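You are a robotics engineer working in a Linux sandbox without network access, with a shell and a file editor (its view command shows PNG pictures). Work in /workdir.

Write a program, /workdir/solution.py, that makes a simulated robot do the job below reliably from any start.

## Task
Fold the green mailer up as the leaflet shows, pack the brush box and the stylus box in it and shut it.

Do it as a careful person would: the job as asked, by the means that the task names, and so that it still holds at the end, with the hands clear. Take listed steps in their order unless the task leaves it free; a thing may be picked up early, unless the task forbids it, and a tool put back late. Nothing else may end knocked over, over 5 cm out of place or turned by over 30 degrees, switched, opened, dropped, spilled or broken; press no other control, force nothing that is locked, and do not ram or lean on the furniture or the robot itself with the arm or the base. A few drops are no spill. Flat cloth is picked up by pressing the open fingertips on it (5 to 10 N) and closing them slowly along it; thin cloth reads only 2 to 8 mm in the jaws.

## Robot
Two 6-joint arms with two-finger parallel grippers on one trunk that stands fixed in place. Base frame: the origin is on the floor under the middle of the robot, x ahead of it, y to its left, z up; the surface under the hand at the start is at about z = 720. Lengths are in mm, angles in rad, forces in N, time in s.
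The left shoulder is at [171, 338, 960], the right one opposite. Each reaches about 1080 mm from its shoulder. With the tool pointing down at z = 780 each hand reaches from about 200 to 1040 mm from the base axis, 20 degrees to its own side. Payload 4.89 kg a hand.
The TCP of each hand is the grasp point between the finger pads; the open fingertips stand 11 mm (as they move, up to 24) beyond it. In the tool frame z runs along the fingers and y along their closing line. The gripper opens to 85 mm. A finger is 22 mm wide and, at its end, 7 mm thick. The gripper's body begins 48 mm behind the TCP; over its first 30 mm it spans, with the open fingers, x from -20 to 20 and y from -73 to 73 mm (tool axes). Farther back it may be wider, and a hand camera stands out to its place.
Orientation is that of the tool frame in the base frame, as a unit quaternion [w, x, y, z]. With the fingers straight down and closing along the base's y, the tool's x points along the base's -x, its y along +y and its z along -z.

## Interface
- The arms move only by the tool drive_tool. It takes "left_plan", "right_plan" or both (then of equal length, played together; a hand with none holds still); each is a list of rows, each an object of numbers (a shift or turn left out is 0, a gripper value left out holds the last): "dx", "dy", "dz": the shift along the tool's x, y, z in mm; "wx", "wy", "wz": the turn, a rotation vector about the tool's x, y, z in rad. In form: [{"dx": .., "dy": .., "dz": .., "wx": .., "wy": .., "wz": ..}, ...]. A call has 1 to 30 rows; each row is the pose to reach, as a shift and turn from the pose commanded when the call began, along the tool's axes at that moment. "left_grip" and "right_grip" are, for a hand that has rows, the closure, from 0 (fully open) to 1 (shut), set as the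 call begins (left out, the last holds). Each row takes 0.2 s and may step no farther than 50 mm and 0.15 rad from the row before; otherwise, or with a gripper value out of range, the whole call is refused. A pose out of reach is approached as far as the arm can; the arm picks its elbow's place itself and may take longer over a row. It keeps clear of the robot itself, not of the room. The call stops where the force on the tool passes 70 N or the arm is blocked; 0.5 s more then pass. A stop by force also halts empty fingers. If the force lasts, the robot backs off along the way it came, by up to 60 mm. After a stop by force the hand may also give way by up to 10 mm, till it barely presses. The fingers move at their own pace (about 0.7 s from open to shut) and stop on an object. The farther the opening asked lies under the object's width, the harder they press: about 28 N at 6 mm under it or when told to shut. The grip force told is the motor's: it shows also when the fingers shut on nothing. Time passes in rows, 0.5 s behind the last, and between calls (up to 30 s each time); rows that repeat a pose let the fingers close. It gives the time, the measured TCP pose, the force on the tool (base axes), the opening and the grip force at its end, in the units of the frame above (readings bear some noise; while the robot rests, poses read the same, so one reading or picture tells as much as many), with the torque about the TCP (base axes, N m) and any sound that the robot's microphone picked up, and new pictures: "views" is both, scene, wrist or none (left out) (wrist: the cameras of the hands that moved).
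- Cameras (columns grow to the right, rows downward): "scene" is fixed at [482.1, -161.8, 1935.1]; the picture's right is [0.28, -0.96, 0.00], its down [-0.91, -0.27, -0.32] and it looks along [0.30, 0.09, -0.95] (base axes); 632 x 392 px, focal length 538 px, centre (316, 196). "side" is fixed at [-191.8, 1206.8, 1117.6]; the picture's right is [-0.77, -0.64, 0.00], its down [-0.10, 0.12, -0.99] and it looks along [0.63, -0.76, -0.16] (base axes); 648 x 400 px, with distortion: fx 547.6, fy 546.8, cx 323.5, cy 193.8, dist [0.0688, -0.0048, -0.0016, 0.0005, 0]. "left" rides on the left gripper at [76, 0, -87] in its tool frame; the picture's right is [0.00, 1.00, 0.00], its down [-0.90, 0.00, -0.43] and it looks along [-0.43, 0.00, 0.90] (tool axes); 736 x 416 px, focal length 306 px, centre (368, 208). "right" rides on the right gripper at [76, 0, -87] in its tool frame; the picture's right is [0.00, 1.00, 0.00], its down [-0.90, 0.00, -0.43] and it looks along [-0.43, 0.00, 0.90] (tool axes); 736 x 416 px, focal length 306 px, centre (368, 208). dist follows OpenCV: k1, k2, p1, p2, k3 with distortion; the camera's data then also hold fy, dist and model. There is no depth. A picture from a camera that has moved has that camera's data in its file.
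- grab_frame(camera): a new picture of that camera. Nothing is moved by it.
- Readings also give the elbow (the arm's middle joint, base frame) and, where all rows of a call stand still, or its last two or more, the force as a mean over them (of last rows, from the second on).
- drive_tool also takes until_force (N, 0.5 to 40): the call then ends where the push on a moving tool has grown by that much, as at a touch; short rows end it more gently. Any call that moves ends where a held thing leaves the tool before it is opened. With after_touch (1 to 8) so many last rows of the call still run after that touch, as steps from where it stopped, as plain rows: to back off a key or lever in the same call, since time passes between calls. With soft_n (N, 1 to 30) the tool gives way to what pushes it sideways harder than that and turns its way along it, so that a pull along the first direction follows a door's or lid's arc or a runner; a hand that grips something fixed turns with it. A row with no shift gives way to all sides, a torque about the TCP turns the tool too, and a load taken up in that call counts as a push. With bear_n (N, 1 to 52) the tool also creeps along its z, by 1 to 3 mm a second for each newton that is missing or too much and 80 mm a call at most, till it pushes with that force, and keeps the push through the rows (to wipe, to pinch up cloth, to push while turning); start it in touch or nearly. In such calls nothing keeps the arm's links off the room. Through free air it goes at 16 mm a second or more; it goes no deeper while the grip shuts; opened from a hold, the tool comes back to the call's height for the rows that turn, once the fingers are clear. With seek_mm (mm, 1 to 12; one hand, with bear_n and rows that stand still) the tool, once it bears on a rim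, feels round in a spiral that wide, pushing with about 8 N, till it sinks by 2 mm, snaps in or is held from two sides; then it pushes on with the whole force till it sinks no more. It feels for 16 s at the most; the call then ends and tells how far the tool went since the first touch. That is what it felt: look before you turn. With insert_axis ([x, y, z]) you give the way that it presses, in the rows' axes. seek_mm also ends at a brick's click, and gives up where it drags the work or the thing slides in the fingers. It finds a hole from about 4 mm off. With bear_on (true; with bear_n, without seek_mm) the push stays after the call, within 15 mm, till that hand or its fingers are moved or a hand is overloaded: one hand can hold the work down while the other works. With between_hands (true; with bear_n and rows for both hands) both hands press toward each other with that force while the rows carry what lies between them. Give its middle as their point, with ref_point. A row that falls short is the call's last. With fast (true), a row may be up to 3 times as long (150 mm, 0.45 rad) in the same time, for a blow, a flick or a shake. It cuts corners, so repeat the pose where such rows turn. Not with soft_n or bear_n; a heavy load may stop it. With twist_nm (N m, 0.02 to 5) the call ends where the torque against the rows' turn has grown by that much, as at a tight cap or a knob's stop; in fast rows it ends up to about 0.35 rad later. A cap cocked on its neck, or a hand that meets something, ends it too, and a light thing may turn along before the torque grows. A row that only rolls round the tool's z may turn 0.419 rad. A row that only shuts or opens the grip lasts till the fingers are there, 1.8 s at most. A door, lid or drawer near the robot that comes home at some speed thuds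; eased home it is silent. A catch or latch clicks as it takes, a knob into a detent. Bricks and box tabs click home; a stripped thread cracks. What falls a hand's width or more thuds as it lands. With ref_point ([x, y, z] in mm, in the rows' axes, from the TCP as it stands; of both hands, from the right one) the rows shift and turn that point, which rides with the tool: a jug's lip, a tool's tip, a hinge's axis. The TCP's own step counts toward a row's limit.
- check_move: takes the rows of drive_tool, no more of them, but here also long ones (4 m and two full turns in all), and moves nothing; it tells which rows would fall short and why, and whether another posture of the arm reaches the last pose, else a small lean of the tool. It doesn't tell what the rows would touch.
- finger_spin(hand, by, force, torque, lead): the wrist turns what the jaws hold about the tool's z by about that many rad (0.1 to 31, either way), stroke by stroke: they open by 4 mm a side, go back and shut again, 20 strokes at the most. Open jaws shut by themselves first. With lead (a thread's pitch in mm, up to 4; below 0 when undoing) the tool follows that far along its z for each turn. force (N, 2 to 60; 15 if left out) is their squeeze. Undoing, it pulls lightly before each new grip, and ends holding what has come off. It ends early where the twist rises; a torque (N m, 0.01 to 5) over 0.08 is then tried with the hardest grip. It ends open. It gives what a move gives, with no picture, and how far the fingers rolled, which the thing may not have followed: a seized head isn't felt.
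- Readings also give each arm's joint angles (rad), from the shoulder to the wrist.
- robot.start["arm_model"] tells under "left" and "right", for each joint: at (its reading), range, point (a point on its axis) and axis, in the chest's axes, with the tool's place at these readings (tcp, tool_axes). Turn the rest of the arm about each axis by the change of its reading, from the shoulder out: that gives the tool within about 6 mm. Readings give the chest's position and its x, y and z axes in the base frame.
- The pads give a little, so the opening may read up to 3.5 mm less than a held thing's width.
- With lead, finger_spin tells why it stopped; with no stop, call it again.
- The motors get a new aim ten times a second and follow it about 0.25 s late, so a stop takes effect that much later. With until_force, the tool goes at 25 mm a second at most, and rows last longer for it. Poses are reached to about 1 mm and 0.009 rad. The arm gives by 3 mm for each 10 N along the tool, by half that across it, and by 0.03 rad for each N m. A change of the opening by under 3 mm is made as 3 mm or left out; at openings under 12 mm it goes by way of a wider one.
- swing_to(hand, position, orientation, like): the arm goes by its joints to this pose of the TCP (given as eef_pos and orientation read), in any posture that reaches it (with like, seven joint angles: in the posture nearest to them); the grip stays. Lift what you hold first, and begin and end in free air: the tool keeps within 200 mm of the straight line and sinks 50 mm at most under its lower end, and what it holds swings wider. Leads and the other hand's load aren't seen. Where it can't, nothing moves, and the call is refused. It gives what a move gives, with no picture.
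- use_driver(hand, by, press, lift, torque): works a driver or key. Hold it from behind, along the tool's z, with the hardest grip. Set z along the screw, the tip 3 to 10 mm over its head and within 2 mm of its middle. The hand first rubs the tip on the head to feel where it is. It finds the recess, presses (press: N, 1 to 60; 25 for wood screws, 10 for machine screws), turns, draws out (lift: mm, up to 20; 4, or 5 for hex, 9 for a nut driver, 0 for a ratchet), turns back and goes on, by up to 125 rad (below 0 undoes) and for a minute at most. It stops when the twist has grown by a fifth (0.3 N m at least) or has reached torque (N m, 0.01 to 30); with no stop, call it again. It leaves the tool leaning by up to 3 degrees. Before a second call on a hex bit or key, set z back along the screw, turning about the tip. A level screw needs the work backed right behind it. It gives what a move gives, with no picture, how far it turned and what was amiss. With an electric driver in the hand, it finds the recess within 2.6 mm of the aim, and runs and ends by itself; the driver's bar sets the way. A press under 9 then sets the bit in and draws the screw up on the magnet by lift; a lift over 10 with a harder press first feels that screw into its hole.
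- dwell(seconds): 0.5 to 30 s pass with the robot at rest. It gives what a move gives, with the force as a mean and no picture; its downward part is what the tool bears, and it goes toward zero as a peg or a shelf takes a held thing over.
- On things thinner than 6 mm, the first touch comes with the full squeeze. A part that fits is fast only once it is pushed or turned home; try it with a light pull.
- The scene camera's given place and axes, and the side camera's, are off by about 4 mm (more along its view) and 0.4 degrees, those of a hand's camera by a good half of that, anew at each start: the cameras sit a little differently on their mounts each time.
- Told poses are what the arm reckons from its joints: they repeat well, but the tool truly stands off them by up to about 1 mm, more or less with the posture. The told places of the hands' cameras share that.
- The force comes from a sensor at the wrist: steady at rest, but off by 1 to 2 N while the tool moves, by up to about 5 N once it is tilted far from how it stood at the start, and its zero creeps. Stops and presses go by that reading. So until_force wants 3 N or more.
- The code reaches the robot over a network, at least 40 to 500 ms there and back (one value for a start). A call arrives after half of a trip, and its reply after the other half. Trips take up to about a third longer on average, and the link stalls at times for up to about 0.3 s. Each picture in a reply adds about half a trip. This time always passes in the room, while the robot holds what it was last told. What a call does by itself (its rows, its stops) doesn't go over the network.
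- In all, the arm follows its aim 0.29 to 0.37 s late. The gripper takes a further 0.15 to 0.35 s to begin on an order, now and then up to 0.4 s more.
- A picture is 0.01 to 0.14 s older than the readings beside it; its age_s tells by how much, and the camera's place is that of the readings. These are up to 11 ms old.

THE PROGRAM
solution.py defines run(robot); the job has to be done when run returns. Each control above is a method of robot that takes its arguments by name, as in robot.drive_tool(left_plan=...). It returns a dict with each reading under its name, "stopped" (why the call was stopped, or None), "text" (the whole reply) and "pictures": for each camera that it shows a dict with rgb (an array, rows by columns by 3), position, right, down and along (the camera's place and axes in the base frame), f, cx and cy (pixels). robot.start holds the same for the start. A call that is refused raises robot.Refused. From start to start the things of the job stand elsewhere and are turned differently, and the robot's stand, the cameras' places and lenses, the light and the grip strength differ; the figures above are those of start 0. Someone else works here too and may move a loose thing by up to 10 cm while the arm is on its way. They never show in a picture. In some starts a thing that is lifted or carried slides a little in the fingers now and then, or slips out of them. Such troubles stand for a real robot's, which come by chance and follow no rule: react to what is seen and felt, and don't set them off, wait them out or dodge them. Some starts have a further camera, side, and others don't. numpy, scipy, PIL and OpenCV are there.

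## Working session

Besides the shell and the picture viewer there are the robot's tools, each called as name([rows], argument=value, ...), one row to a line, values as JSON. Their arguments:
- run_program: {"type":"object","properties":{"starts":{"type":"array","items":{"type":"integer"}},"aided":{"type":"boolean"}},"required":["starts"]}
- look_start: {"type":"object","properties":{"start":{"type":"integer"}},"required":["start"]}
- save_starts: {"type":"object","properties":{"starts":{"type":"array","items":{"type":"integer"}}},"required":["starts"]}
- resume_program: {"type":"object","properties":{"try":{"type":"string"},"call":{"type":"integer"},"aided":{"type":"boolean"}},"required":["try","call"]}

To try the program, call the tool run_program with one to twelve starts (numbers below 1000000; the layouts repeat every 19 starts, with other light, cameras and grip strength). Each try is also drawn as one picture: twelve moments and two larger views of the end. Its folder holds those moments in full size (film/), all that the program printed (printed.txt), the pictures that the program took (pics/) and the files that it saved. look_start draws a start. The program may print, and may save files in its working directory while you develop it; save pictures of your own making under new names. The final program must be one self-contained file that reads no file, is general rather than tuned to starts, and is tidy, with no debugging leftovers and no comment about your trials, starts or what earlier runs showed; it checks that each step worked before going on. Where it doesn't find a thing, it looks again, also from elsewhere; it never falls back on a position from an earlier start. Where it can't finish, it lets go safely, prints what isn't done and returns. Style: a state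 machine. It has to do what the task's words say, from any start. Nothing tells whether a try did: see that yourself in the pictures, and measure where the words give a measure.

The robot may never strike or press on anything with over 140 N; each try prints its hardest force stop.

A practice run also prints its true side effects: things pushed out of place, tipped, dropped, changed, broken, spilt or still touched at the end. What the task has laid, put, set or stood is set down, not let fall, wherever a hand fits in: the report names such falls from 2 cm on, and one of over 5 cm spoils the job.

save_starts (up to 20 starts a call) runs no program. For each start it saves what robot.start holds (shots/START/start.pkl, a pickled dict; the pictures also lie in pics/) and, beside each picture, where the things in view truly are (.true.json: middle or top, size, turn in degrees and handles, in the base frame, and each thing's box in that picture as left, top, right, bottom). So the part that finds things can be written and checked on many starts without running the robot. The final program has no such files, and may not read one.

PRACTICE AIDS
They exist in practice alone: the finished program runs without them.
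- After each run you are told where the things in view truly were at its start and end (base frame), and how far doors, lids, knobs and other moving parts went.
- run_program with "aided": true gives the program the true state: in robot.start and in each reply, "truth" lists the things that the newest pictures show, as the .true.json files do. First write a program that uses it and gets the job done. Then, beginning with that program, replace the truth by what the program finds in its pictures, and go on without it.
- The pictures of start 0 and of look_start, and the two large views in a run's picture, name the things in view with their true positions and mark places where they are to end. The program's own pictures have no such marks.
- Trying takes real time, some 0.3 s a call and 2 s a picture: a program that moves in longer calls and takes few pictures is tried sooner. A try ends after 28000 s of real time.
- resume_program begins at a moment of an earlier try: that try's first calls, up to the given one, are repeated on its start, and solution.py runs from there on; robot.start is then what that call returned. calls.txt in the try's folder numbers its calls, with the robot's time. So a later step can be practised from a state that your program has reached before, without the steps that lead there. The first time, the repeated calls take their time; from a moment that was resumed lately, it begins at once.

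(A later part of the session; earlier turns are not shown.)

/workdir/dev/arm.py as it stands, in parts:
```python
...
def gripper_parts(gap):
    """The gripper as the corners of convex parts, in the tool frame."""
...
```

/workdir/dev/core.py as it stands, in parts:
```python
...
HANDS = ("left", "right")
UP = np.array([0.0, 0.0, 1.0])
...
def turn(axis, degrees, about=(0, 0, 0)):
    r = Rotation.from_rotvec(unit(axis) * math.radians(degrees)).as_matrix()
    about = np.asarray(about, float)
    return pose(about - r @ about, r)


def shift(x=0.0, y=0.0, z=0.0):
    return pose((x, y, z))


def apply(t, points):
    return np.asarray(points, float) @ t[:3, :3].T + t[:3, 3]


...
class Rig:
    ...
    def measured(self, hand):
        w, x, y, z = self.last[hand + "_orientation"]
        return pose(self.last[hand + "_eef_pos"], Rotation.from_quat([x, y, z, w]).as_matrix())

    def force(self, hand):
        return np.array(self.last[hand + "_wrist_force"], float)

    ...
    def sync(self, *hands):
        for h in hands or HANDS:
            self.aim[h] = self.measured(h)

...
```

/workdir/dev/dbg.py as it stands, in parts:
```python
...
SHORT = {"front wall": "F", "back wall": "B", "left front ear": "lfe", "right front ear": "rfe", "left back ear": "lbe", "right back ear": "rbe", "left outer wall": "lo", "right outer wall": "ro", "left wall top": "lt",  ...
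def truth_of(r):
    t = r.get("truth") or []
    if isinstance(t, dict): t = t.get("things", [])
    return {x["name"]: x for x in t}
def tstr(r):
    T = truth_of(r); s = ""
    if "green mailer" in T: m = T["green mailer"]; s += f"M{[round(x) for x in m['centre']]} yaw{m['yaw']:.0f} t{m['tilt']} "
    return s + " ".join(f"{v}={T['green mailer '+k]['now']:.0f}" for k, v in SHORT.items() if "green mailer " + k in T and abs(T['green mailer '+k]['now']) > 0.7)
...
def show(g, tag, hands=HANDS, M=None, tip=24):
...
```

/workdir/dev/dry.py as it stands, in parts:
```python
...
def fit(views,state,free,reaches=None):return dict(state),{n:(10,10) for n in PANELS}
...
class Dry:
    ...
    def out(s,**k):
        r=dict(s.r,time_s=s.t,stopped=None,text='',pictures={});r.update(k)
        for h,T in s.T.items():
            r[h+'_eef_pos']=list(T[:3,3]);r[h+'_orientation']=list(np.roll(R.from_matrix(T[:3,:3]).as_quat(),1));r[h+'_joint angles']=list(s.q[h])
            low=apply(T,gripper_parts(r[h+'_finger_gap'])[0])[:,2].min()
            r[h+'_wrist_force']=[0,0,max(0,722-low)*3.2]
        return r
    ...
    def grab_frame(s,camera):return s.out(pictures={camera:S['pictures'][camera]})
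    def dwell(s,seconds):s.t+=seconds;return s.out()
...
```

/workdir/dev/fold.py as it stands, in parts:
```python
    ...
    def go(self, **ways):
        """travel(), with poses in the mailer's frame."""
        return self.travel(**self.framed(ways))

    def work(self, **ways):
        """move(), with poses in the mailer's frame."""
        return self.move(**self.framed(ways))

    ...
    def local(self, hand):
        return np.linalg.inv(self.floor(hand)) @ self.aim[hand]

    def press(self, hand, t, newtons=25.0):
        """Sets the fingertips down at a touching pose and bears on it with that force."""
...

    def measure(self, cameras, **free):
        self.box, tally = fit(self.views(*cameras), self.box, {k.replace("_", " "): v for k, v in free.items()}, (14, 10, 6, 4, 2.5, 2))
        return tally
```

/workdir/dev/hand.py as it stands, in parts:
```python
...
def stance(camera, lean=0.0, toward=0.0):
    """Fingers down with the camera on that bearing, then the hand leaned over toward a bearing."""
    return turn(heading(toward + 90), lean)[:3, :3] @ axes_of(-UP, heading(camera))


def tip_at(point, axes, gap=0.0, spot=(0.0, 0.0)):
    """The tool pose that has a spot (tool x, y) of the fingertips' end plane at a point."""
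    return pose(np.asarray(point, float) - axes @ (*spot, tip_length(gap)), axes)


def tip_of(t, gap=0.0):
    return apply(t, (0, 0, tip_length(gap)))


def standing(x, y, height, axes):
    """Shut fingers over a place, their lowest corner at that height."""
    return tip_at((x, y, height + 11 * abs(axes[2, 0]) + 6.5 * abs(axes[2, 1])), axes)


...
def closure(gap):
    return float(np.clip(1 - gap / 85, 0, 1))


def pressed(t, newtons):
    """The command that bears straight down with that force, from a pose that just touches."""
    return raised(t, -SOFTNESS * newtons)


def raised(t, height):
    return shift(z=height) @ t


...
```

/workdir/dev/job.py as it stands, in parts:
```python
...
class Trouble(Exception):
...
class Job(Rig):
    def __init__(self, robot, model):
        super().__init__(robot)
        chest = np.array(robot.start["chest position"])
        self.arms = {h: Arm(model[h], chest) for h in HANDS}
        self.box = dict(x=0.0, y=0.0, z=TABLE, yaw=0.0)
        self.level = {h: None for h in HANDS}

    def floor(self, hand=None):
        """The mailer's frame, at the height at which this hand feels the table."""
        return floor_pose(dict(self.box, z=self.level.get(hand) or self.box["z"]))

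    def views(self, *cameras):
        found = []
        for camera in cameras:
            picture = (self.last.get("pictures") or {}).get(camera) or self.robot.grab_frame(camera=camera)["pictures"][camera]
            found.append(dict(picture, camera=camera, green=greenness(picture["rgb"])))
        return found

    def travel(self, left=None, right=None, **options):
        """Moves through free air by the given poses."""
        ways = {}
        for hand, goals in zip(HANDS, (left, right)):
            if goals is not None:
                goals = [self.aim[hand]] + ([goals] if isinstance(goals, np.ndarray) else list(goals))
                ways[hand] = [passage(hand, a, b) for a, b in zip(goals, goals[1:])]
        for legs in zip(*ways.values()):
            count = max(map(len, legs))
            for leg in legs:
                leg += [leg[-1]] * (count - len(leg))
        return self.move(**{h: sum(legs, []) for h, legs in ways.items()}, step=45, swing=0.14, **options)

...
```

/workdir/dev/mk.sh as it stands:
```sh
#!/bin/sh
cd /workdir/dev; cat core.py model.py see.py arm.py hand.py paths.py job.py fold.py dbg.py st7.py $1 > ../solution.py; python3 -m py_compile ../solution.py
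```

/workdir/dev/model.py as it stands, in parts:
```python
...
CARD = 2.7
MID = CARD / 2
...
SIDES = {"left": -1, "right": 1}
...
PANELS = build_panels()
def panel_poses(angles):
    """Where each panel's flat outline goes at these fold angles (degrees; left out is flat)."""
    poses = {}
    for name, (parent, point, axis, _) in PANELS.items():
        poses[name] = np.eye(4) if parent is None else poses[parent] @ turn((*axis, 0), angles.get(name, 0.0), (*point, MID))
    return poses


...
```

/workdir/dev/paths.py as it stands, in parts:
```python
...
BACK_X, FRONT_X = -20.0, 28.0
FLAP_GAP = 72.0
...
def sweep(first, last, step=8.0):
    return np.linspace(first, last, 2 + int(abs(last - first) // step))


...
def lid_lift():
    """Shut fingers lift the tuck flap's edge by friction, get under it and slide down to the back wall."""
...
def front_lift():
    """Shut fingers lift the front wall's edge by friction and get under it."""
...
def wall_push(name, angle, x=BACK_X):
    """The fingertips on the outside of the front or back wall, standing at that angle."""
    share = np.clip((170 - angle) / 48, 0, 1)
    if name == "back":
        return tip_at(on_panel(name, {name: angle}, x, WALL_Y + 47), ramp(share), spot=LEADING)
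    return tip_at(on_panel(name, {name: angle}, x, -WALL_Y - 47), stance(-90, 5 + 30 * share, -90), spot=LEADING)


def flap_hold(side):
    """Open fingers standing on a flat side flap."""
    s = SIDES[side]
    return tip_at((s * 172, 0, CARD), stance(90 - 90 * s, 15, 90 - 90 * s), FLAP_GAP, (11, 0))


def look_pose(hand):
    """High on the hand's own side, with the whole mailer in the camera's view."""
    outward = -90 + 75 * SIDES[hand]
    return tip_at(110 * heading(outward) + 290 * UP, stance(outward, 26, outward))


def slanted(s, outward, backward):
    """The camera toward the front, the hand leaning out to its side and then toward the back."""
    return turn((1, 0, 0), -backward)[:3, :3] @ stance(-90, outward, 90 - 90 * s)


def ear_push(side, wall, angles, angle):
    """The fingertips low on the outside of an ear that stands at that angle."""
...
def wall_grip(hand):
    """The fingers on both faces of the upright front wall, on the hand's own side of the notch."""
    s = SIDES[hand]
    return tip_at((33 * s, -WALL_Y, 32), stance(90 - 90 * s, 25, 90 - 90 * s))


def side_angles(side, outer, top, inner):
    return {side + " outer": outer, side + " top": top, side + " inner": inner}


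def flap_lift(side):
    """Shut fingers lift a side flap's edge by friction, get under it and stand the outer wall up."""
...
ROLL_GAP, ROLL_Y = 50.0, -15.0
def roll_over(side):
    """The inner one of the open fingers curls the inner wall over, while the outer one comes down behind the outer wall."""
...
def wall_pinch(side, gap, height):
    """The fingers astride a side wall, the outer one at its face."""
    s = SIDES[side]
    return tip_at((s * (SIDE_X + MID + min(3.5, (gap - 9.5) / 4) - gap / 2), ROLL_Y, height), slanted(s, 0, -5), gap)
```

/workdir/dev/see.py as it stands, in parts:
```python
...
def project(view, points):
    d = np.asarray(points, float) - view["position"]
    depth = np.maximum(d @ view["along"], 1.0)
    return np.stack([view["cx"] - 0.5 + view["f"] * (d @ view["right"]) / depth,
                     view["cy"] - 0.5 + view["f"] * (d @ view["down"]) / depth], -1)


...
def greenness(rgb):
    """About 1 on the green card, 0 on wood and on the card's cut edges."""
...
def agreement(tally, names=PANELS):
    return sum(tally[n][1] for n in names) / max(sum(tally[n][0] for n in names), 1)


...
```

```bash
cd /workdir/dev; python3 - <<'EOF'
s=open('job.py').read()
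a=s.index('    def views(');b=s.index('    def travel(')
s=s[:a]+'''    def views(self, *cameras):
        """The newest pictures of these cameras, with the grippers blanked out."""
        found = []
        for camera in cameras:
            view = dict((self.last.get("pictures") or {}).get(camera) or self.robot.grab_frame(camera=camera)["pictures"][camera], camera=camera)
            hidden = np.zeros(view["rgb"].shape[:2], np.uint8)
            for hand in HANDS:
                for part in gripper_parts(self.gap(hand))[:11 if hand == camera else None]:
                    corners = apply(self.measured(hand), part)
                    if ((corners - view["position"]) @ view["along"]).min() > 5:
                        cv2.fillConvexPoly(hidden, cv2.convexHull(project(view, corners).astype(np.int32)), 1)
            hidden = cv2.dilate(hidden, np.ones((7, 7), np.uint8)) > 0
            found.append(dict(view, hidden=hidden, green=np.where(hidden, np.nan, greenness(view["rgb"]))))
        return found

'''+s[b:]
open('job.py','w').write(s)
s=open('fold.py').read()
s=s[:s.index('    def measure(')]+'''    def enter(self, **ways):
        """Comes down from above on the first of each hand's poses."""
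        return self.go(**{k: [overhead(v[0])] + v if k in HANDS else v for k, v in ways.items()})

    def leave(self, **ways):
        """Goes by each hand's poses, then straight up, and looks at the mailer."""
        self.go(**{k: v + [overhead((v or [self.local(k)])[-1]), look_pose(k)] if k in HANDS else v for k, v in ways.items()}, rest=2, views="wrist")
        self.look(*(h for h in HANDS if h in ways))

    def look(self, *hands):
        free = dict(x=3.0, y=3.0, yaw=1.5)
        free.update({n: 4.0 for n in PANELS if n in self.box})
        self.box, self.tally = fit(self.views(*hands), self.box, free, (10, 7, 5, 3, 2, 2))
        dev_look(self, hands)

    def hold_down(self, hand, t, newtons=25.0, gap=0.0):
        self.enter(**{hand: [raised(t, 20)], hand + "_grip": closure(gap)})
        self.press(hand, t, newtons)

    def grip_front(self, hand):
        t = wall_grip(hand)
        self.enter(**{hand: [t @ shift(z=-50), t], hand + "_grip": closure(30)}, rest=1)
        self.work(**{hand: t, hand + "_grip": 1}, rest=6)
        self.work(**{hand: pressed(t, 8)}, rest=1)
        sh(self, "grip", [hand])

    def free_front(self, hand):
        t = wall_grip(hand)
        self.work(**{hand: t, hand + "_grip": closure(30)}, rest=4)
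        return [t @ shift(z=-50)]

    def lift_edge(self, hand, way):
        """Pushes on a flat panel's edge till it has a hold by friction, then follows the way up."""
        inward = -way[0][:3, 0]
        self.enter(**{hand: [shift(*(-10 * inward + 8 * UP)) @ way[0], shift(*(-7 * inward)) @ way[0]], hand + "_grip": 1}, rest=2)
        idle, depth = self.force(hand), 2.5
        for _ in range(5):
            self.work(**{hand: shift(*(depth * inward)) @ way[0]}, step=4, rest=2)
            push = (idle - self.force(hand)) @ self.floor()[:3, :3] @ inward
            print("edge", round(depth, 1), round(push, 1))
            if push > 6.5:
                break
            depth += min(0.4 * (9 - push), 2.5)
        else:
            raise Trouble("the edge of the card was not felt")
        depths = np.interp([tip_of(t)[2] for t in way], (15, 45), (depth, depth - 0.4 * push))
        way = [shift(*(d * inward)) @ t for d, t in zip(depths, way)]
        self.work(**{hand: way[1:]}, step=14, rest=1)

    def bend(self, hand, push, angle, seconds=8.0):
        """Folds a panel far over, holds it so that the crease sets, and lets it come back."""
        self.work(**{hand: [push(a) for a in angle]}, step=15, rest=1)
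        self.last = self.robot.dwell(seconds=seconds)
        dev_peek(self, hand)

    def lift_back(self):
        hold = standing(BACK_X, -24, CARD, stance(0, 48, -90))
        self.hold_down("right", hold)
        self.lift_edge("left", lid_lift())
        self.bend("left", lambda a: wall_push("back", a), sweep(75, 110, 12))
        self.box.update(back=110 * self.keep, lid=8.0, tuck=1.0)
        self.work(left=[wall_push("back", a) for a in (100, 80, 60)] + [behind("back")])
        self.leave(left=[], right=[raised(hold, 30)])

    def lift_front(self):
        hold = standing(FRONT_X, 0, CARD, stance(180, 20, 185))
        self.hold_down("left", hold)
        self.lift_edge("right", front_lift())
        self.bend("right", lambda a: wall_push("front", a, FRONT_X), sweep(60, 90), 2)
        self.box.update(front=80 * self.keep)
        self.work(right=[wall_push("front", a, FRONT_X) for a in (70, 50)] + [behind("front", FRONT_X)])
        self.leave(left=[hold @ shift(z=-60)], right=[])

    def set_wall(self, name, angle):
        self.enter(left=[behind(name)], left_grip=1)
        self.bend("left", lambda a: wall_push(name, a), sweep(45 if name == "front" else 55, angle, 12))
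        self.box[name] = angle * self.keep
        self.work(left=[wall_push(name, a) for a in sweep(angle, 70, 15)[1:]] + [behind(name)])
        self.leave(left=[])

    def set_ear(self, side, wall, angle):
        name, s = "%s %s ear" % (side, wall), SIDES[side]
        start = self.box.get(name, 0.0) - 20

        def push(a):
            return ear_push(side, wall, self.box, a)
        self.enter(**{side: [shift(s * 45, 0, 25) @ push(start), push(start)], side + "_grip": 1})
        self.bend(side, push, sweep(start, angle, 12))
        self.work(**{side: [push(a) for a in sweep(angle, 65, 15)[1:]]}, step=20)
        self.box[name] = angle * self.keep
        self.leave(**{side: [shift(s * 45, 0, 25) @ push(65)]})

    def lift_side(self, side):
        way = flap_lift(side)
        self.lift_edge(side, way)
        self.last = self.robot.dwell(seconds=4)
        dev_peek(self, side)
        self.box.update(side_angles(side, 88 * self.keep, 5.0, 5.0))
        self.work(**{side: [way[-3], way[-5], shift(SIDES[side] * 85) @ way[-5]]})
        self.leave(**{side: []})

    def roll_side(self, side):
        way = roll_over(side)
        self.enter(**{side: way[:1], side + "_grip": closure(ROLL_GAP)})
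        for t in way[1:]:
            self.work(**{side: t}, step=12, rest=1); dev_peek(self, side)
        for gap, height in ((40, 24), (30, 18), (21, 15), (14, 14), (9.5, 14)):
            self.work(**{side: wall_pinch(side, gap, height), side + "_grip": closure(gap if gap > 10 else 5)}, rest=4); dev_peek(self, side)
        self.work(**{side: wall_pinch(side, 9.5, 14), side + "_grip": closure(30)}, rest=4); dev_peek(self, side)
        self.box.update(side_angles(side, 90.0, 90.0, 90.0))
        self.leave(**{side: [wall_pinch(side, 9.5, 75)]})
'''
open('fold.py','w').write(s)
s=open('paths.py').read()
s+='''

def overhead(t):
    return raised(t, max(0.0, 245 - tip_of(t)[2]))


def behind(name, x=BACK_X):
    """Where the fingers come down clear of a wall that leans outward."""
    return shift(y=105) @ wall_push(name, 55) if name == "back" else shift(y=-40) @ wall_push(name, 35, x)
'''
open('paths.py','w').write(s)
s=open('job.py').read()
s=s.replace("        self.level = {h: None for h in HANDS}\n","        self.level = {h: None for h in HANDS}\n        self.keep = 0.575\n")
open('job.py','w').write(s)
EOF
cat > st7.py <<'EOF'
import pickle as _pk
TNAME = {"front": "front wall", "back": "back wall", "lid": "lid", "tuck": "tuck flap"}
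for _s in HANDS:
    TNAME.update({_s + " front ear": _s + " front ear", _s + " back ear": _s + " back ear", _s + " outer": _s + " outer wall", _s + " top": _s + " wall top", _s + " inner": _s + " inner wall", _s + " wing": _s + " lid wing"})
TRUST = True
def true_state(r, old):
    T = truth_of(r); st = {}
    for n, t in TNAME.items():
        if "green mailer " + t in T: st[n] = T["green mailer " + t]["now"]
    if "green mailer" in T:
        m = T["green mailer"]; A = [(0, 0)]; B = [m["centre"][:2]]; P = panel_poses({**old, **st})
        for n, t in TNAME.items():
            if n in st and " ear" not in n and "wing" not in n:
                A.append(apply(P[n], (*PANELS[n][1], MID))[:2]); B.append(T["green mailer " + t]["pivot"][:2])
        A, B = np.array(A, float), np.array(B, float); a, b = A - A.mean(0), B - B.mean(0)
        yaw = math.degrees(math.atan2((a[:, 0] * b[:, 1] - a[:, 1] * b[:, 0]).sum(), (a * b).sum())) if len(A) > 3 else m["yaw"]
        c = B.mean(0) - turn(UP, yaw)[:2, :2] @ A.mean(0)
        st.update(x=c[0], y=c[1], yaw=yaw)
    return st
def dev_look(g, hands):
    st = true_state(g.last, g.box)
    if not st: return
    _pk.dump((g.views(*hands), dict(g.box), st), open("look_%04d.pkl" % g.last["time_s"], "wb"))
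    print(f"[{g.last['time_s']:.0f}] look {agreement(g.tally):.2f}", " ".join(f"{SHORT.get(TNAME.get(k), k)}={v:.1f}({g.box.get(k, 0) - v:+.1f})" for k, v in st.items() if k in g.box or abs(v) > 1.5))
    if TRUST: g.box.update({k: v for k, v in st.items() if k in g.box and k in TNAME})
def dev_peek(g, hand):
    txt = g.last["text"]
    r = g.robot.grab_frame(camera="scene")
    sh(g, "", [hand]); print("      ", tstr(r))
def resumed7(robot):
    g = Job(robot, robot.start['arm_model'])
    g.box = {'x': 685.49, 'y': -16.23, 'z': 719.33, 'yaw': -53.33}
    for c, e in (('left', (-1.07,1.48,0.99,0.006,-0.236,0.129)), ('right', (0.92,-2.56,-1.48,-0.09,-0.132,-0.063))):
        g.box.update({(c, i): v for i, v in enumerate(e)})
    g.level = {'left': 719.78, 'right': 718.88}
    return g
def sh(g, tag, hands=HANDS):
    show(g, tag, hands, g.floor())
EOF
cat > e4.py <<'EOF'
def run(robot):
    g = resumed7(robot)
    g.leave(left=[], right=[])
    g.lift_back()
    g.lift_front()
    g.hold_down('right', flap_hold('right'), 35, FLAP_GAP)
    g.set_wall('back', 152)
    g.set_wall('front', 156)
    g.leave(right=[raised(flap_hold('right'), 20)])
    if not hasattr(robot, 'arms'): return
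    g.grip_front('left')
    g.set_ear('right', 'back', 158)
    g.set_ear('right', 'front', 158)
    g.leave(left=g.free_front('left'))
    g.grip_front('right')
    g.set_ear('left', 'back', 158)
    g.set_ear('left', 'front', 158)
    g.lift_side('left')
    g.roll_side('left')
    g.leave(right=g.free_front('right'))
    g.grip_front('left')
    g.lift_side('right')
    g.roll_side('right')
    g.leave(left=g.free_front('left'))
EOF
python3 - <<'EOF'
s=open('/workdir/dev/dry.py').read()
s=s.replace("r[h+'_wrist_force']=[0,0,max(0,722-low)*3.2]","r[h+'_wrist_force']=[0,0,max(0,722-low)*2.7]\n            if -2<low-719.5<0:r[h+'_wrist_force']=T[:3,0]*(s.n*4.)")
open('/workdir/dev/dry.py','w').write(s)
EOF
./mk.sh e4.py; time python3 dry.py
```

```text
dry ok 102 calls 361 scall 5 line 782 rows 24: {('left', 'table'): (0, 'pad', 21)}
call 15 line 782 rows 19: {('right', 'table'): (-1, 'pad', 16)}
call 37 right: 9/19 rows out of reach, end [831. -77. 751.] q [ 0.1  1.4  0.   0.3  1.2  0.9 -0.7]
call 58 line 782 rows 13: {('left', 'table'): (0, 'pad', 10)}
call 82 line 782 rows 13: {('right', 'table'): (-1, 'pad', 10)}

real	0m30.286s
user	0m30.314s
sys	0m0.139s
```

```bash
cd /workdir/dev; python3 - <<'EOF'
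s=open('fold.py').read()
s=s.replace("[shift(s * 45, 0, 25) @ push(start), push(start)]","[aside(side, push(start)), push(start)]").replace("[shift(s * 45, 0, 25) @ push(65)]","[aside(side, push(65))]")
s=s.replace('''name, s = "%s %s ear" % (side, wall), SIDES[side]''','''name = "%s %s ear" % (side, wall)''')
open('fold.py','w').write(s)
s=open('paths.py').read()
s+='''

def aside(side, t):
    """Out beside the ears and wings, where the fingers can rise freely."""
    return tip_at((SIDES[side] * 178, tip_of(t)[1], 40), slanted(SIDES[side], 15, -12))
'''
open('paths.py','w').write(s)
s=open('dry.py').read()
s=s.replace("or d<0:","or d<-1.5:")
open('dry.py','w').write(s)
EOF
./mk.sh e4.py; python3 dry.py
```

```text
dry ok 102 calls 362 s
```

resume_program(try="009_start7", call=16, aided=true)

```text
start 7: the program crashed; ended at 301 s after 78 calls; force stops 0; side effects: none; picture: runs/015_start7/film.png
truly, at the start (base frame, mm): green mailer middle [826.0, -2.0, 721.0], turned 91.0 degrees; brush box middle [947.0, -244.0, 729.0], turned 63.0 degrees; green mailer inside top [822.0, -2.0, 723.0], turned 91.0 degrees; stylus box middle [931.0, 276.0, 729.0], turned -68.0 degrees; green mailer left lid wing middle [667.0, -102.0, 721.0], turned to 0.0 degrees (shut 90.0, open 0.0); green mailer left inner wall middle [828.0, -183.0, 721.0], turned to -0.0 degrees (shut 90.0, open 0.0); green mailer left back ear middle [748.0, -110.0, 721.0], turned to 0.0 degrees (shut 90.0, open 0.0); green mailer left wall top middle [827.0, -152.0, 721.0], turned to -0.0 degrees (shut 90.0, open 0.0); green mailer left outer wall middle [827.0, -119.0, 721.0], turned to -0.0 degrees (shut 90.0, open 0.0); green mailer right lid wing middle [665.0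, 94.0, 721.0], turned to 0.0 degrees (shut 90.0, open 0.0); green mailer right inner wall middle [823.0, 180.0, 721.0], turned to -0.0 degrees (shut 90.0, open 0.0); green mailer lid middle [666.0, -4.0, 721.0], turned to -0.0 degrees (shut 90.0, open 0.0); green mailer right back ear middle [745.0, 105.0, 721.0], turned to 0.0 degrees (shut 90.0, open 0.0); green mailer tuck flap middle [591.0, -5.0, 721.0], turned to -0.0 degrees (shut 90.0, open 0.0); green mailer right wall top middle [824.0, 148.0, 721.0], turned to -0.0 degrees (shut 90.0, open 0.0); green mailer back wall middle [745.0, -3.0, 721.0], turned to -0.0 degrees (shut 90.0, open 0.0)
truly, at the end (base frame, mm): green mailer middle [657.0, -40.0, 721.0], turned -41.0 degrees; brush box middle [947.0, -244.0, 729.0], turned 63.0 degrees; green mailer inside top [660.0, -37.0, 723.0], turned -41.0 degrees; stylus box middle [931.0, 276.0, 729.0], turned -68.0 degrees; green mailer front wall middle [605.0, -100.0, 722.0], turned to 0.7 degrees (shut 90.0, open 0.0); green mailer right front ear middle [686.0, -170.0, 722.0], turned to 0.0 degrees (shut 90.0, open 0.0); green mailer right outer wall middle [746.0, -117.0, 722.0], turned to 0.0 degrees (shut 90.0, open 0.0); green mailer right wall top middle [770.0, -138.0, 722.0], turned to -0.3 degrees (shut 90.0, open 0.0); green mailer back wall middle [710.0, 21.0, 725.0], turned to 6.4 degrees (shut 90.0, open 0.0); green mailer right back ear middle [790.0, -50.0, 724.0], turned to -0.3 degrees (shut 90.0, open 0.0); green mailer right inner wall middle [794.0, -158.0, 722.0], turned to 0.2 degrees (shut 90.0, open 0.0); green mailer left front ear middle [524.0, -29.0, 722.0], turned to 0.1 degrees (shut 90.0, open 0.0); green mailer lid middle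 [726.0, 39.0, 778.0], turned to 89.0 degrees (shut 90.0, open 0.0); green mailer right lid wing middle [803.0, -19.0, 779.0], turned to -18.2 degrees (shut 90.0, open 0.0); green mailer left outer wall middle [568.0, 37.0, 722.0], turned to 0.2 degrees (shut 90.0, open 0.0); green mailer tuck flap middle [721.0, 34.0, 853.0], turned to -1.1 degrees (shut 90.0, open 0.0)
truly, parts that move: green mailer left lid wing turns from 90 (shut) to 0 (open) degrees: 0 at the start, -39.9 to 0 on the way, -18.2 at the end; green mailer left inner wall turns from 90 (shut) to 0 (open) degrees: -0 at the start, -0 to -0 on the way, 0 at the end; green mailer left back ear turns from 90 (shut) to 0 (open) degrees: 0 at the start, 0 to 0.1 on the way, 0.1 at the end; green mailer left wall top turns from 90 (shut) to 0 (open) degrees: -0 at the start, -0 to -0 on the way, 0 at the end; green mailer left outer wall turns from 90 (shut) to 0 (open) degrees: -0 at the start, -0 to 0.2 on the way, 0.2 at the end; green mailer right lid wing turns from 90 (shut) to 0 (open) degrees: 0 at the start, -39.9 to 0 on the way, -18.2 at the end; green mailer right inner wall turns from 90 (shut) to 0 (open) degrees: -0 at the start, -0 to 0.4 on the way, 0.2 at the end; green mailer lid turns from 90 (shut) to 0 (open) degrees: -0 at the start, -0 to 149.3 on the way, 89 at the end
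) x=657.8(+20.6) y=-40.9(+17.9) yaw=-40.8(-10.6)
[167] : L p[ -5.5   2.9 244. ] f[ 0.6 -1.3  0.3] g0.0
       M[658, -41, 722] yaw-41 t0 B=6 lid=89 tuck=-1 lw=-18 rw=-18
[174] look 0.12 F=0.7(+91.4) B=6.4(+0.0) lid=89.1(+0.0) tuck=-1.1(+0.0) rw=-18.2(+18.2) x=657.9(+20.1) y=-40.7(+18.1) yaw=-40.8(-10.6)
[175] look 0.61 F=0.7(+8.1) B=6.4(+2.9) lid=89.0(+0.3) tuck=-1.1(+0.0) lw=-18.2(+18.2) rw=-18.2(+18.2) x=657.1(+0.3) y=-39.9(+1.8) yaw=-40.8(-1.1)
[182] grip: L p[-30.3 -23.7 258.6] f[-1.5  0.6  0.5] g0.0
[200] : R p[56.4 64.4 21. ] f[ 0.9 -0.9 -1.9] g0.0
       M[657, -40, 721] yaw-41 t0 B=6 lid=89 tuck=-1 lw=-18 rw=-18
[207] look 0.56 F=0.7(+0.2) B=6.4(-2.2) lid=89.0(+1.2) tuck=-1.1(+1.7) lw=-18.2(+18.2) rw=-18.2(+18.2) x=657.0(+1.1) y=-39.8(-2.5) yaw=-40.9(-0.3)
[224] : R p[ 54.6 -77.5  15.7] f[ 0.1 -0.  -0.3] g0.0
       M[657, -40, 721] yaw-41 t0 B=6 lid=89 tuck=-1 rw=-18
[231] look 0.50 F=0.7(-0.3) B=6.4(-2.1) lid=89.0(+1.0) tuck=-1.1(+1.7) lw=-18.2(+18.2) rw=-18.2(+18.2) x=657.0(+0.8) y=-39.8(-2.3) yaw=-40.9(-0.4)
[236] look 0.60 F=0.7(+0.3) B=6.4(+0.0) lid=89.0(+0.5) tuck=-1.1(+0.1) lw=-18.2(+18.2) rfe=0.0(+90.3) rbe=-0.3(+90.8) rw=-18.2(+18.2) x=657.1(+0.4) y=-40.0(+2.3) yaw=-40.8(-0.3)
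[242] grip: R p[ 33.3 -51.9  28.2] f[ 0.2 -1.  -0.7] g0.0
[260] : L p[-19.1  92.6 243.7] f[-0.  -0.7  0.7] g0.0
       M[657, -40, 721] yaw-41 t0 B=6 lid=89 tuck=-1 rw=-18
[267] look 0.82 F=0.7(-1.0) B=6.4(-0.0) lid=89.0(+0.7) tuck=-1.1(+0.2) rfe=0.0(+0.0) rbe=-0.3(-1.1) rw=-18.2(+18.2) x=657.1(-0.7) y=-39.9(+2.5) yaw=-40.8(-1.0)
[284] : L p[-58.7 -43.2 249.9] f[-0.7  0.6  0.3] g0.0
       M[657, -40, 721] yaw-41 t0 B=6 lid=89 tuck=-1 rw=-18
[290] look 0.82 F=0.7(-0.7) B=6.4(-0.6) lid=89.0(+0.0) tuck=-1.1(+0.0) lfe=0.1(+90.8) rfe=0.0(+0.0) rbe=-0.3(-1.0) rw=-18.2(+18.2) x=657.1(-0.7) y=-39.9(+2.7) yaw=-40.8(-1.1)
edge 2.5 0.3
edge 5.0 0.2
edge 7.5 0.1
edge 10.0 0.4
edge 12.5 0.1
Traceback (most recent call last):
  File "solution.py", line 983, in run
    g.lift_side('left')
    ~~~~~~~~~~~^^^^^^^^
  File "solution.py", line 879, in lift_side
    self.lift_edge(side, way)
    ~~~~~~~~~~~~~~^^^^^^^^^^^
  File "solution.py", line 829, in lift_edge
    raise Trouble("the edge of the card was not felt")
<run_path>.Trouble: the edge of the card was not felt
```

```bash
cd /workdir; head -24 runs/015_start7/printed.txt | cut -c1-330; sed -n 17,45p runs/015_start7/calls.txt | tr '\n' ';'
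```

```text
[54] look 0.57 x=685.3(-0.1) y=-15.3(-0.6) yaw=-52.9(-0.6)
edge 2.5 7.8
[84] : L p[-21.   51.8  46. ] f[-3.2 17.4 18.2] g0.0
       M[685, -16, 721] yaw-53 t0 B=24 lid=142 tuck=-7 lw=-15 rw=-15
[92] look 0.29 lid=84.1(-75.4) tuck=-1.1(+2.0) x=698.1(-13.4) y=-5.7(-9.6) yaw=-52.8(+0.0)
edge 2.5 6.6
[112] : R p[ 28.3 -62.6  41.5] f[ 1.1  0.1 -1.6] g0.0
       M[686, -16, 721] yaw-53 t0 B=6 lid=84 tuck=-1 rw=-1
[118] look 0.16 lid=83.8(+8.5) tuck=-1.1(+2.1) x=696.1(-14.3) y=-6.0(-11.5) yaw=-52.8(+0.2)
[144] : L p[-21.1  27.8  30.8] f[-8.4 13.2 17.9] g0.0
       M[659, -39, 721] yaw-42 t0 B=16 lid=149 tuck=-1 lw=-40 rw=-40
[152] look 0.16 F=0.7(+28.9) B=6.4(+85.2) lid=89.1(-5.2) tuck=-1.1(+1.4) lw=-18.2(+18.2) rw=-18.2(+18.2) x=657.8(+20.6) y=-40.9(+17.9) yaw=-40.8(-10.6)
[167] : L p[ -5.5   2.9 244. ] f[ 0.6 -1.3  0.3] g0.0
       M[658, -41, 722] yaw-41 t0 B=6 lid=89 tuck=-1 lw=-18 rw=-18
[174] look 0.12 F=0.7(+91.4) B=6.4(+0.0) lid=89.1(+0.0) tuck=-1.1(+0.0) rw=-18.2(+18.2) x=657.9(+20.1) y=-40.7(+18.1) yaw=-40.8(-10.6)
[175] look 0.61 F=0.7(+8.1) B=6.4(+2.9) lid=89.0(+0.3) tuck=-1.1(+0.0) lw=-18.2(+18.2) rw=-18.2(+18.2) x=657.1(+0.3) y=-39.9(+1.8) yaw=-40.8(-1.1)
[182] grip: L p[-30.3 -23.7 258.6] f[-1.5  0.6  0.5] g0.0
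[200] : R p[56.4 64.4 21. ] f[ 0.9 -0.9 -1.9] g0.0
       M[657, -40, 721] yaw-41 t0 B=6 lid=89 tuck=-1 lw=-18 rw=-18
[207] look 0.56 F=0.7(+0.2) B=6.4(-2.2) lid=89.0(+1.2) tuck=-1.1(+1.7) lw=-18.2(+18.2) rw=-18.2(+18.2) x=657.0(+1.1) y=-39.8(-2.5) yaw=-40.9(-0.3)
[224] : R p[ 54.6 -77.5  15.7] f[ 0.1 -0.  -0.3] g0.0
       M[657, -40, 721] yaw-41 t0 B=6 lid=89 tuck=-1 rw=-18
[231] look 0.50 F=0.7(-0.3) B=6.4(-2.1) lid=89.0(+1.0) tuck=-1.1(+1.7) lw=-18.2(+18.2) rw=-18.2(+18.2) x=657.0(+0.8) y=-39.8(-2.3) yaw=-40.9(-0.4)
[236] look 0.60 F=0.7(+0.3) B=6.4(+0.0) lid=89.0(+0.5) tuck=-1.1(+0.1) lw=-18.2(+18.2) rfe=0.0(+90.3) rbe=-0.3(+90.8) rw=-18.2(+18.2) x=657.1(+0.4) y=-40.0(+2.3) yaw=-40.8(-0.3)
17 53.6 s drive_tool;18 56.9 s drive_tool;19 58.2 s drive_tool;20 60.1 s drive_tool;21 65.7 s drive_tool;22 67.4 s drive_tool;23 73.5 s drive_tool;24 75.5 s drive_tool;25 84.0 s dwell;26 84.1 s grab_frame;27 86.1 s drive_tool;28 92.2 s drive_tool;29 95.0 s drive_tool;30 96.3 s drive_tool;31 98.2 s drive_tool;32 102.7 s drive_tool;33 104.5 s drive_tool;34 107.3 s drive_tool;35 109.2 s drive_tool;36 111.8 s dwell;37 111.9 s grab_frame;38 113.5 s drive_tool;39 118.2 s drive_tool;40 121.0 s drive_tool;41 122.3 s drive_tool;42 124.4 s drive_tool;43 125.7 s drive_tool;44 130.8 s drive_tool;45 135.5 s drive_tool;
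```

View /workdir/runs/015_start7/film.png

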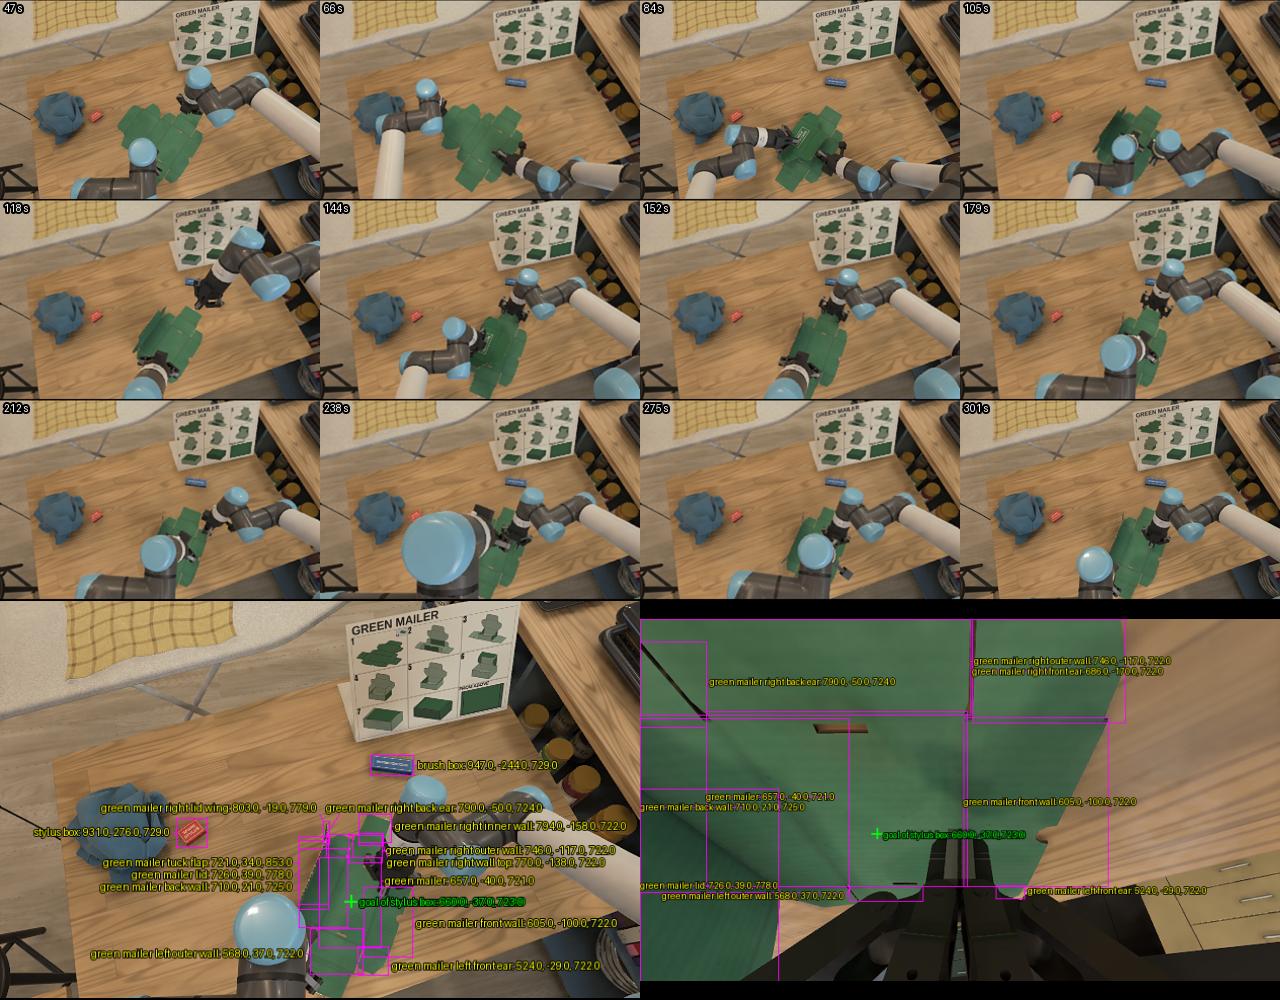

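```bash
cd /workdir/dev; cat > e5.py <<'EOF'
def run(robot):
    g = resumed7(robot); g.box.update(x=685.2, y=-15.9, yaw=-53.5)
    way = lid_lift(); inward = -way[0][:3, 0]
    g.work(left=shift(*(2.5 * inward)) @ way[0], step=4, rest=2)
    depths = np.interp([tip_of(t)[2] for t in way], (15, 45), (2.5, -0.6))
    way = [shift(*(d * inward)) @ t for d, t in zip(depths, way)]
    for k in (3, 5, 7, 9, 10, 11, 12, 13):
        first = {3: 1, 5: 4, 7: 6, 9: 8}.get(k, k)
        g.work(left=way[first:k + 1], step=14, rest=1); dev_peek(g, 'left')
EOF
./mk.sh e5.py
```

```text
(no output)
```

resume_program(try="015_start7", call=21, aided=true)

```text
start 7: the program ran to its end; ended at 81 s after 17 calls; force stops 0; side effects: post box lid is still touched; post box is still touched; picture: runs/016_start7/film.png
truly, at the start (base frame, mm): green mailer middle [826.0, -2.0, 721.0], turned 91.0 degrees; brush box middle [947.0, -244.0, 729.0], turned 63.0 degrees; green mailer inside top [822.0, -2.0, 723.0], turned 91.0 degrees; stylus box middle [931.0, 276.0, 729.0], turned -68.0 degrees; green mailer left lid wing middle [667.0, -102.0, 721.0], turned to 0.0 degrees (shut 90.0, open 0.0); green mailer left inner wall middle [828.0, -183.0, 721.0], turned to -0.0 degrees (shut 90.0, open 0.0); green mailer left back ear middle [748.0, -110.0, 721.0], turned to 0.0 degrees (shut 90.0, open 0.0); green mailer left wall top middle [827.0, -152.0, 721.0], turned to -0.0 degrees (shut 90.0, open 0.0); green mailer left outer wall middle [827.0, -119.0, 721.0], turned to -0.0 degrees (shut 90.0, open 0.0); green mailer right lid wing middle [665.0, 94.0, 721.0], turned to 0.0 degrees (shut 90.0, open 0.0); green mailer right inner wall middle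 [823.0, 180.0, 721.0], turned to -0.0 degrees (shut 90.0, open 0.0); green mailer lid middle [666.0, -4.0, 721.0], turned to -0.0 degrees (shut 90.0, open 0.0); green mailer right back ear middle [745.0, 105.0, 721.0], turned to 0.0 degrees (shut 90.0, open 0.0); green mailer tuck flap middle [591.0, -5.0, 721.0], turned to -0.0 degrees (shut 90.0, open 0.0); green mailer right wall top middle [824.0, 148.0, 721.0], turned to -0.0 degrees (shut 90.0, open 0.0); green mailer back wall middle [745.0, -3.0, 721.0], turned to -0.0 degrees (shut 90.0, open 0.0)
truly, at the end (base frame, mm): green mailer middle [685.0, -16.0, 721.0], turned -53.0 degrees; brush box middle [947.0, -244.0, 729.0], turned 63.0 degrees; green mailer inside top [688.0, -14.0, 723.0], turned -53.0 degrees; stylus box middle [931.0, 276.0, 729.0], turned -68.0 degrees; green mailer lid middle [749.0, 31.0, 776.0], turned to 111.0 degrees (shut 90.0, open 0.0); green mailer front wall middle [621.0, -64.0, 722.0], turned to 0.0 degrees (shut 90.0, open 0.0); green mailer back wall middle [749.0, 32.0, 728.0], turned to 13.4 degrees (shut 90.0, open 0.0); green mailer left lid wing middle [690.0, 110.0, 776.0], turned to 0.0 degrees (shut 90.0, open 0.0); green mailer tuck flap middle [715.0, 6.0, 838.0], turned to 0.8 degrees (shut 90.0, open 0.0); green mailer left front ear middle [557.0, 22.0, 722.0], turned to 0.0 degrees (shut 90.0, open 0.0); green mailer left back ear middle [683.0, 117.0, 728.0], turned to 0.1 degrees (shut 90.0, open 0.0); green mailer left outer wall middle [615.0, 78.0, 722.0], turned to 0.1 degrees (shut 90.0, open 0.0); green mailer right lid wing middle [807.0, -47.0, 776.0], turned to 0.0 degrees (shut 90.0, open 0.0); green mailer right front ear middle [686.0,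 -150.0, 722.0], turned to 0.0 degrees (shut 90.0, open 0.0); green mailer left wall top middle [595.0, 104.0, 722.0], turned to 0.0 degrees (shut 90.0, open 0.0); green mailer right outer wall middle [755.0, -110.0, 722.0], turned to 0.1 degrees (shut 90.0, open 0.0)
truly, parts that move: green mailer left lid wing turns from 90 (shut) to 0 (open) degrees: 0 at the start, 0 to 0 on the way, 0 at the end; green mailer left inner wall turns from 90 (shut) to 0 (open) degrees: -0 at the start, -0 to -0 on the way, 0 at the end; green mailer left back ear turns from 90 (shut) to 0 (open) degrees: 0 at the start, 0 to 0.1 on the way, 0.1 at the end; green mailer left wall top turns from 90 (shut) to 0 (open) degrees: -0 at the start, -0 to -0 on the way, 0 at the end; green mailer left outer wall turns from 90 (shut) to 0 (open) degrees: -0 at the start, -0 to 0.1 on the way, 0.1 at the end; green mailer right lid wing turns from 90 (shut) to 0 (open) degrees: 0 at the start, 0 to 0 on the way, 0 at the end; green mailer right inner wall turns from 90 (shut) to 0 (open) degrees: -0 at the start, -0 to -0 on the way, 0 at the end; green mailer lid turns from 90 (shut) to 0 (open) degrees: -0 at the start, -0 to 111 on the way, 111 at the end
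[69] : L p[-21.  270.7  22.4] f[-0.6  6.7 -0.3] g0.0
       M[685, -16, 721] yaw-53 t0 B=3 lid=4
[71] : L p[-19.8 264.6  46.1] f[-1.3  8.   1. ] g0.0
       M[685, -16, 721] yaw-53 t0 B=6 lid=9 tuck=3
[72] : L p[-15.8 243.4  72.4] f[-1.9  2.3 -0.4] g0.0
       M[685, -16, 722] yaw-53 t0 B=12 lid=15 tuck=5
[74] : L p[-11.5 219.  100.5] f[-2.8  2.7 -0.5] g0.0
       M[685, -16, 722] yaw-53 t0 B=21 lid=17 tuck=5
[76] : L p[-19.9 184.9  94.7] f[-2.4  2.9  0.4] g0.0
       M[685, -16, 721] yaw-53 t0 B=16 lid=35 tuck=1
[78] : L p[-19.7 140.9  84.3] f[-3.6  4.9  1.4] g0.0
       M[685, -16, 721] yaw-53 t0 B=23 lid=44 tuck=1
[80] : L p[-19.5 107.8  67.7] f[-3.2  5.2  2.8] g0.0
       M[685, -16, 721] yaw-53 t0 B=19 lid=80 tuck=1
[81] : L p[-19.6  87.   54.2] f[-1.1  4.1  3.3] g0.0
       M[685, -16, 721] yaw-53 t0 B=14 lid=111 tuck=1
```

```bash
cd /workdir/dev; cat > e5.py <<'EOF'
def run(robot):
    g = resumed7(robot); g.box.update(x=684.7, y=-15.3, yaw=-52.8)
    sh(g, 'start')
    way = front_lift(); inward = -way[0][:3, 0]
    w0 = shift(*(2.5 * inward)) @ way[0]
    g.work(right=w0, step=4, rest=2); dev_peek(g, 'right')
    for dz in (1, 2, 3, 4.5, 7):
        g.work(right=raised(w0, dz), rest=2); dev_peek(g, 'right')
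    g.work(right=shift(y=-20) @ raised(w0, 20))
    g.go(right=[overhead(g.local('right')), look_pose('right')])
    hold = standing(FRONT_X, 0, CARD, stance(180, 20, 185))
    g.sync('left')
    g.go(left=[raised(hold, 40), overhead(hold), look_pose('left')])
    for t in (overhead(behind('front')), behind('front')):
        g.go(left=t); sh(g, 'L', ['left']); print(g.last['text'][:300])
EOF
./mk.sh e5.py
```

```text
(no output)
```

resume_program(try="015_start7", call=33, aided=true)

```text
start 7: the program ran to its end; ended at 126 s after 17 calls; force stops 0; side effects: none; picture: runs/017_start7/film.png
truly, at the start (base frame, mm): green mailer middle [826.0, -2.0, 721.0], turned 91.0 degrees; brush box middle [947.0, -244.0, 729.0], turned 63.0 degrees; green mailer inside top [822.0, -2.0, 723.0], turned 91.0 degrees; stylus box middle [931.0, 276.0, 729.0], turned -68.0 degrees; green mailer left lid wing middle [667.0, -102.0, 721.0], turned to 0.0 degrees (shut 90.0, open 0.0); green mailer left inner wall middle [828.0, -183.0, 721.0], turned to -0.0 degrees (shut 90.0, open 0.0); green mailer left back ear middle [748.0, -110.0, 721.0], turned to 0.0 degrees (shut 90.0, open 0.0); green mailer left wall top middle [827.0, -152.0, 721.0], turned to -0.0 degrees (shut 90.0, open 0.0); green mailer left outer wall middle [827.0, -119.0, 721.0], turned to -0.0 degrees (shut 90.0, open 0.0); green mailer right lid wing middle [665.0, 94.0, 721.0], turned to 0.0 degrees (shut 90.0, open 0.0); green mailer right inner wall middle [823.0, 180.0, 721.0], turned to -0.0 degrees (shut 90.0, open 0.0); green mailer lid middle [666.0, -4.0, 721.0], turned to -0.0 degrees (shut 90.0, open 0.0); green mailer right back ear middle [745.0, 105.0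, 721.0], turned to 0.0 degrees (shut 90.0, open 0.0); green mailer tuck flap middle [591.0, -5.0, 721.0], turned to -0.0 degrees (shut 90.0, open 0.0); green mailer right wall top middle [824.0, 148.0, 721.0], turned to -0.0 degrees (shut 90.0, open 0.0); green mailer back wall middle [745.0, -3.0, 721.0], turned to -0.0 degrees (shut 90.0, open 0.0)
truly, at the end (base frame, mm): green mailer middle [686.0, -15.0, 721.0], turned -53.0 degrees; brush box middle [947.0, -244.0, 729.0], turned 63.0 degrees; green mailer inside top [689.0, -13.0, 723.0], turned -53.0 degrees; stylus box middle [931.0, 276.0, 729.0], turned -68.0 degrees; green mailer front wall middle [622.0, -64.0, 722.0], turned to 0.9 degrees (shut 90.0, open 0.0); green mailer left front ear middle [558.0, 22.0, 722.0], turned to 0.0 degrees (shut 90.0, open 0.0); green mailer right front ear middle [688.0, -149.0, 722.0], turned to 0.0 degrees (shut 90.0, open 0.0); green mailer left outer wall middle [615.0, 78.0, 722.0], turned to 0.0 degrees (shut 90.0, open 0.0); green mailer left wall top middle [596.0, 104.0, 722.0], turned to 0.0 degrees (shut 90.0, open 0.0); green mailer right outer wall middle [757.0, -109.0, 722.0], turned to 0.1 degrees (shut 90.0, open 0.0); green mailer left inner wall middle [576.0, 129.0, 722.0], turned to 0.0 degrees (shut 90.0, open 0.0); green mailer right wall top middle [777.0, -135.0, 722.0], turned to 0.1 degrees (shut 90.0, open 0.0); green mailer back wall middle [750.0, 33.0, 725.0], turned to 6.4 degrees (shut 90.0, open 0.0); green mailer left back ear middle [684.0, 118.0, 725.0], turned to 0.1 degrees (shut 90.0, open 0.0); green mailer tuck flap middle [773.0, 51.0, 853.0], turned to -1.1 degrees (shut 90.0, open 0.0); green mailer right inner wall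 middle [796.0, -160.0, 722.0], turned to 0.0 degrees (shut 90.0, open 0.0)
truly, parts that move: green mailer left lid wing turns from 90 (shut) to 0 (open) degrees: 0 at the start, -14.9 to 0 on the way, -1.2 at the end; green mailer left inner wall turns from 90 (shut) to 0 (open) degrees: -0 at the start, -0 to -0 on the way, 0 at the end; green mailer left back ear turns from 90 (shut) to 0 (open) degrees: 0 at the start, 0 to 0.1 on the way, 0.1 at the end; green mailer left wall top turns from 90 (shut) to 0 (open) degrees: -0 at the start, -0 to -0 on the way, 0 at the end; green mailer left outer wall turns from 90 (shut) to 0 (open) degrees: -0 at the start, -0 to 0.1 on the way, 0 at the end; green mailer right lid wing turns from 90 (shut) to 0 (open) degrees: 0 at the start, -14.9 to 0 on the way, -1.2 at the end; green mailer right inner wall turns from 90 (shut) to 0 (open) degrees: -0 at the start, -0 to -0 on the way, 0 at the end; green mailer lid turns from 90 (shut) to 0 (open) degrees: -0 at the start, -0 to 141.9 on the way, 83.8 at the end
[104] start: L p[27.3  0.9  6.8] f[-4.9 -0.7 18.8] g0.0 R p[  28.5 -120.2   -0. ] f[ 1.8 -7.4  3.8] g0.0
[106] : R p[  28.5 -118.9   -0.3] f[ 1.  -9.8  6.8] g0.0
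       M[687, -15, 721] yaw-53 t0 B=6 lid=84 tuck=-1 rw=-1
[108] : R p[  28.5 -118.9   -0.3] f[ 3.1 -9.9  4.7] g0.0
       M[687, -15, 721] yaw-53 t0 B=6 lid=84 tuck=-1 rw=-1
[109] : R p[  28.5 -118.9   -0.2] f[ 3.2 -9.2  2.4] g0.0
       M[687, -15, 721] yaw-53 t0 B=6 lid=84 tuck=-1 rw=-1
[110] : R p[  28.5 -118.8   -0.2] f[ 2.4 -6.  -0.7] g0.0
       M[687, -15, 721] yaw-53 t0 B=6 lid=84 tuck=-1 rw=-1
[112] : R p[  28.6 -118.8    0.9] f[ 1.8 -5.4 -0.9] g0.0
       M[687, -15, 721] yaw-53 t0 F=1 B=6 lid=84 tuck=-1 rw=-1
[113] : R p[  28.4 -119.     3.6] f[ 2.  -5.2 -1.1] g0.0
       M[687, -15, 721] yaw-53 t0 F=4 B=6 lid=84 tuck=-1 rw=-1
[124] L: L p[ -19.9 -139.1  237.2] f[ 0.9 -1.4  0. ] g0.0
time_s: 123.9
left_eef_pos: [550.9, -91.8, 976.2]
left_orientation: [0.284, -0.302, 0.905, 0.095]
left_wrist_force: [-0.6, -1.6, 0.0]
left_moment: [0.15, -0.03, 0.08]
left_finger_gap: 0.0
left_grip_force: 23.6
left_joint angles: [0.812, 0.576, 0.0, 1.386, 2.039, 2.175, 1.431]
left_elbow: [213.9, 246
[126] L: L p[ -21.  -141.6   13.1] f[ 1.2 -1.8  0.7] g0.0
time_s: 125.6
left_eef_pos: [548.5, -92.6, 752.2]
left_orientation: [0.281, -0.305, 0.905, 0.099]
left_wrist_force: [-0.7, -2.0, 0.7]
left_moment: [0.16, -0.02, 0.11]
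left_finger_gap: 0.0
left_grip_force: 23.2
left_joint angles: [0.813, 0.88, 0.0, 1.508, 2.452, 2.171, 1.443]
left_elbow: [280.0, 177.
```

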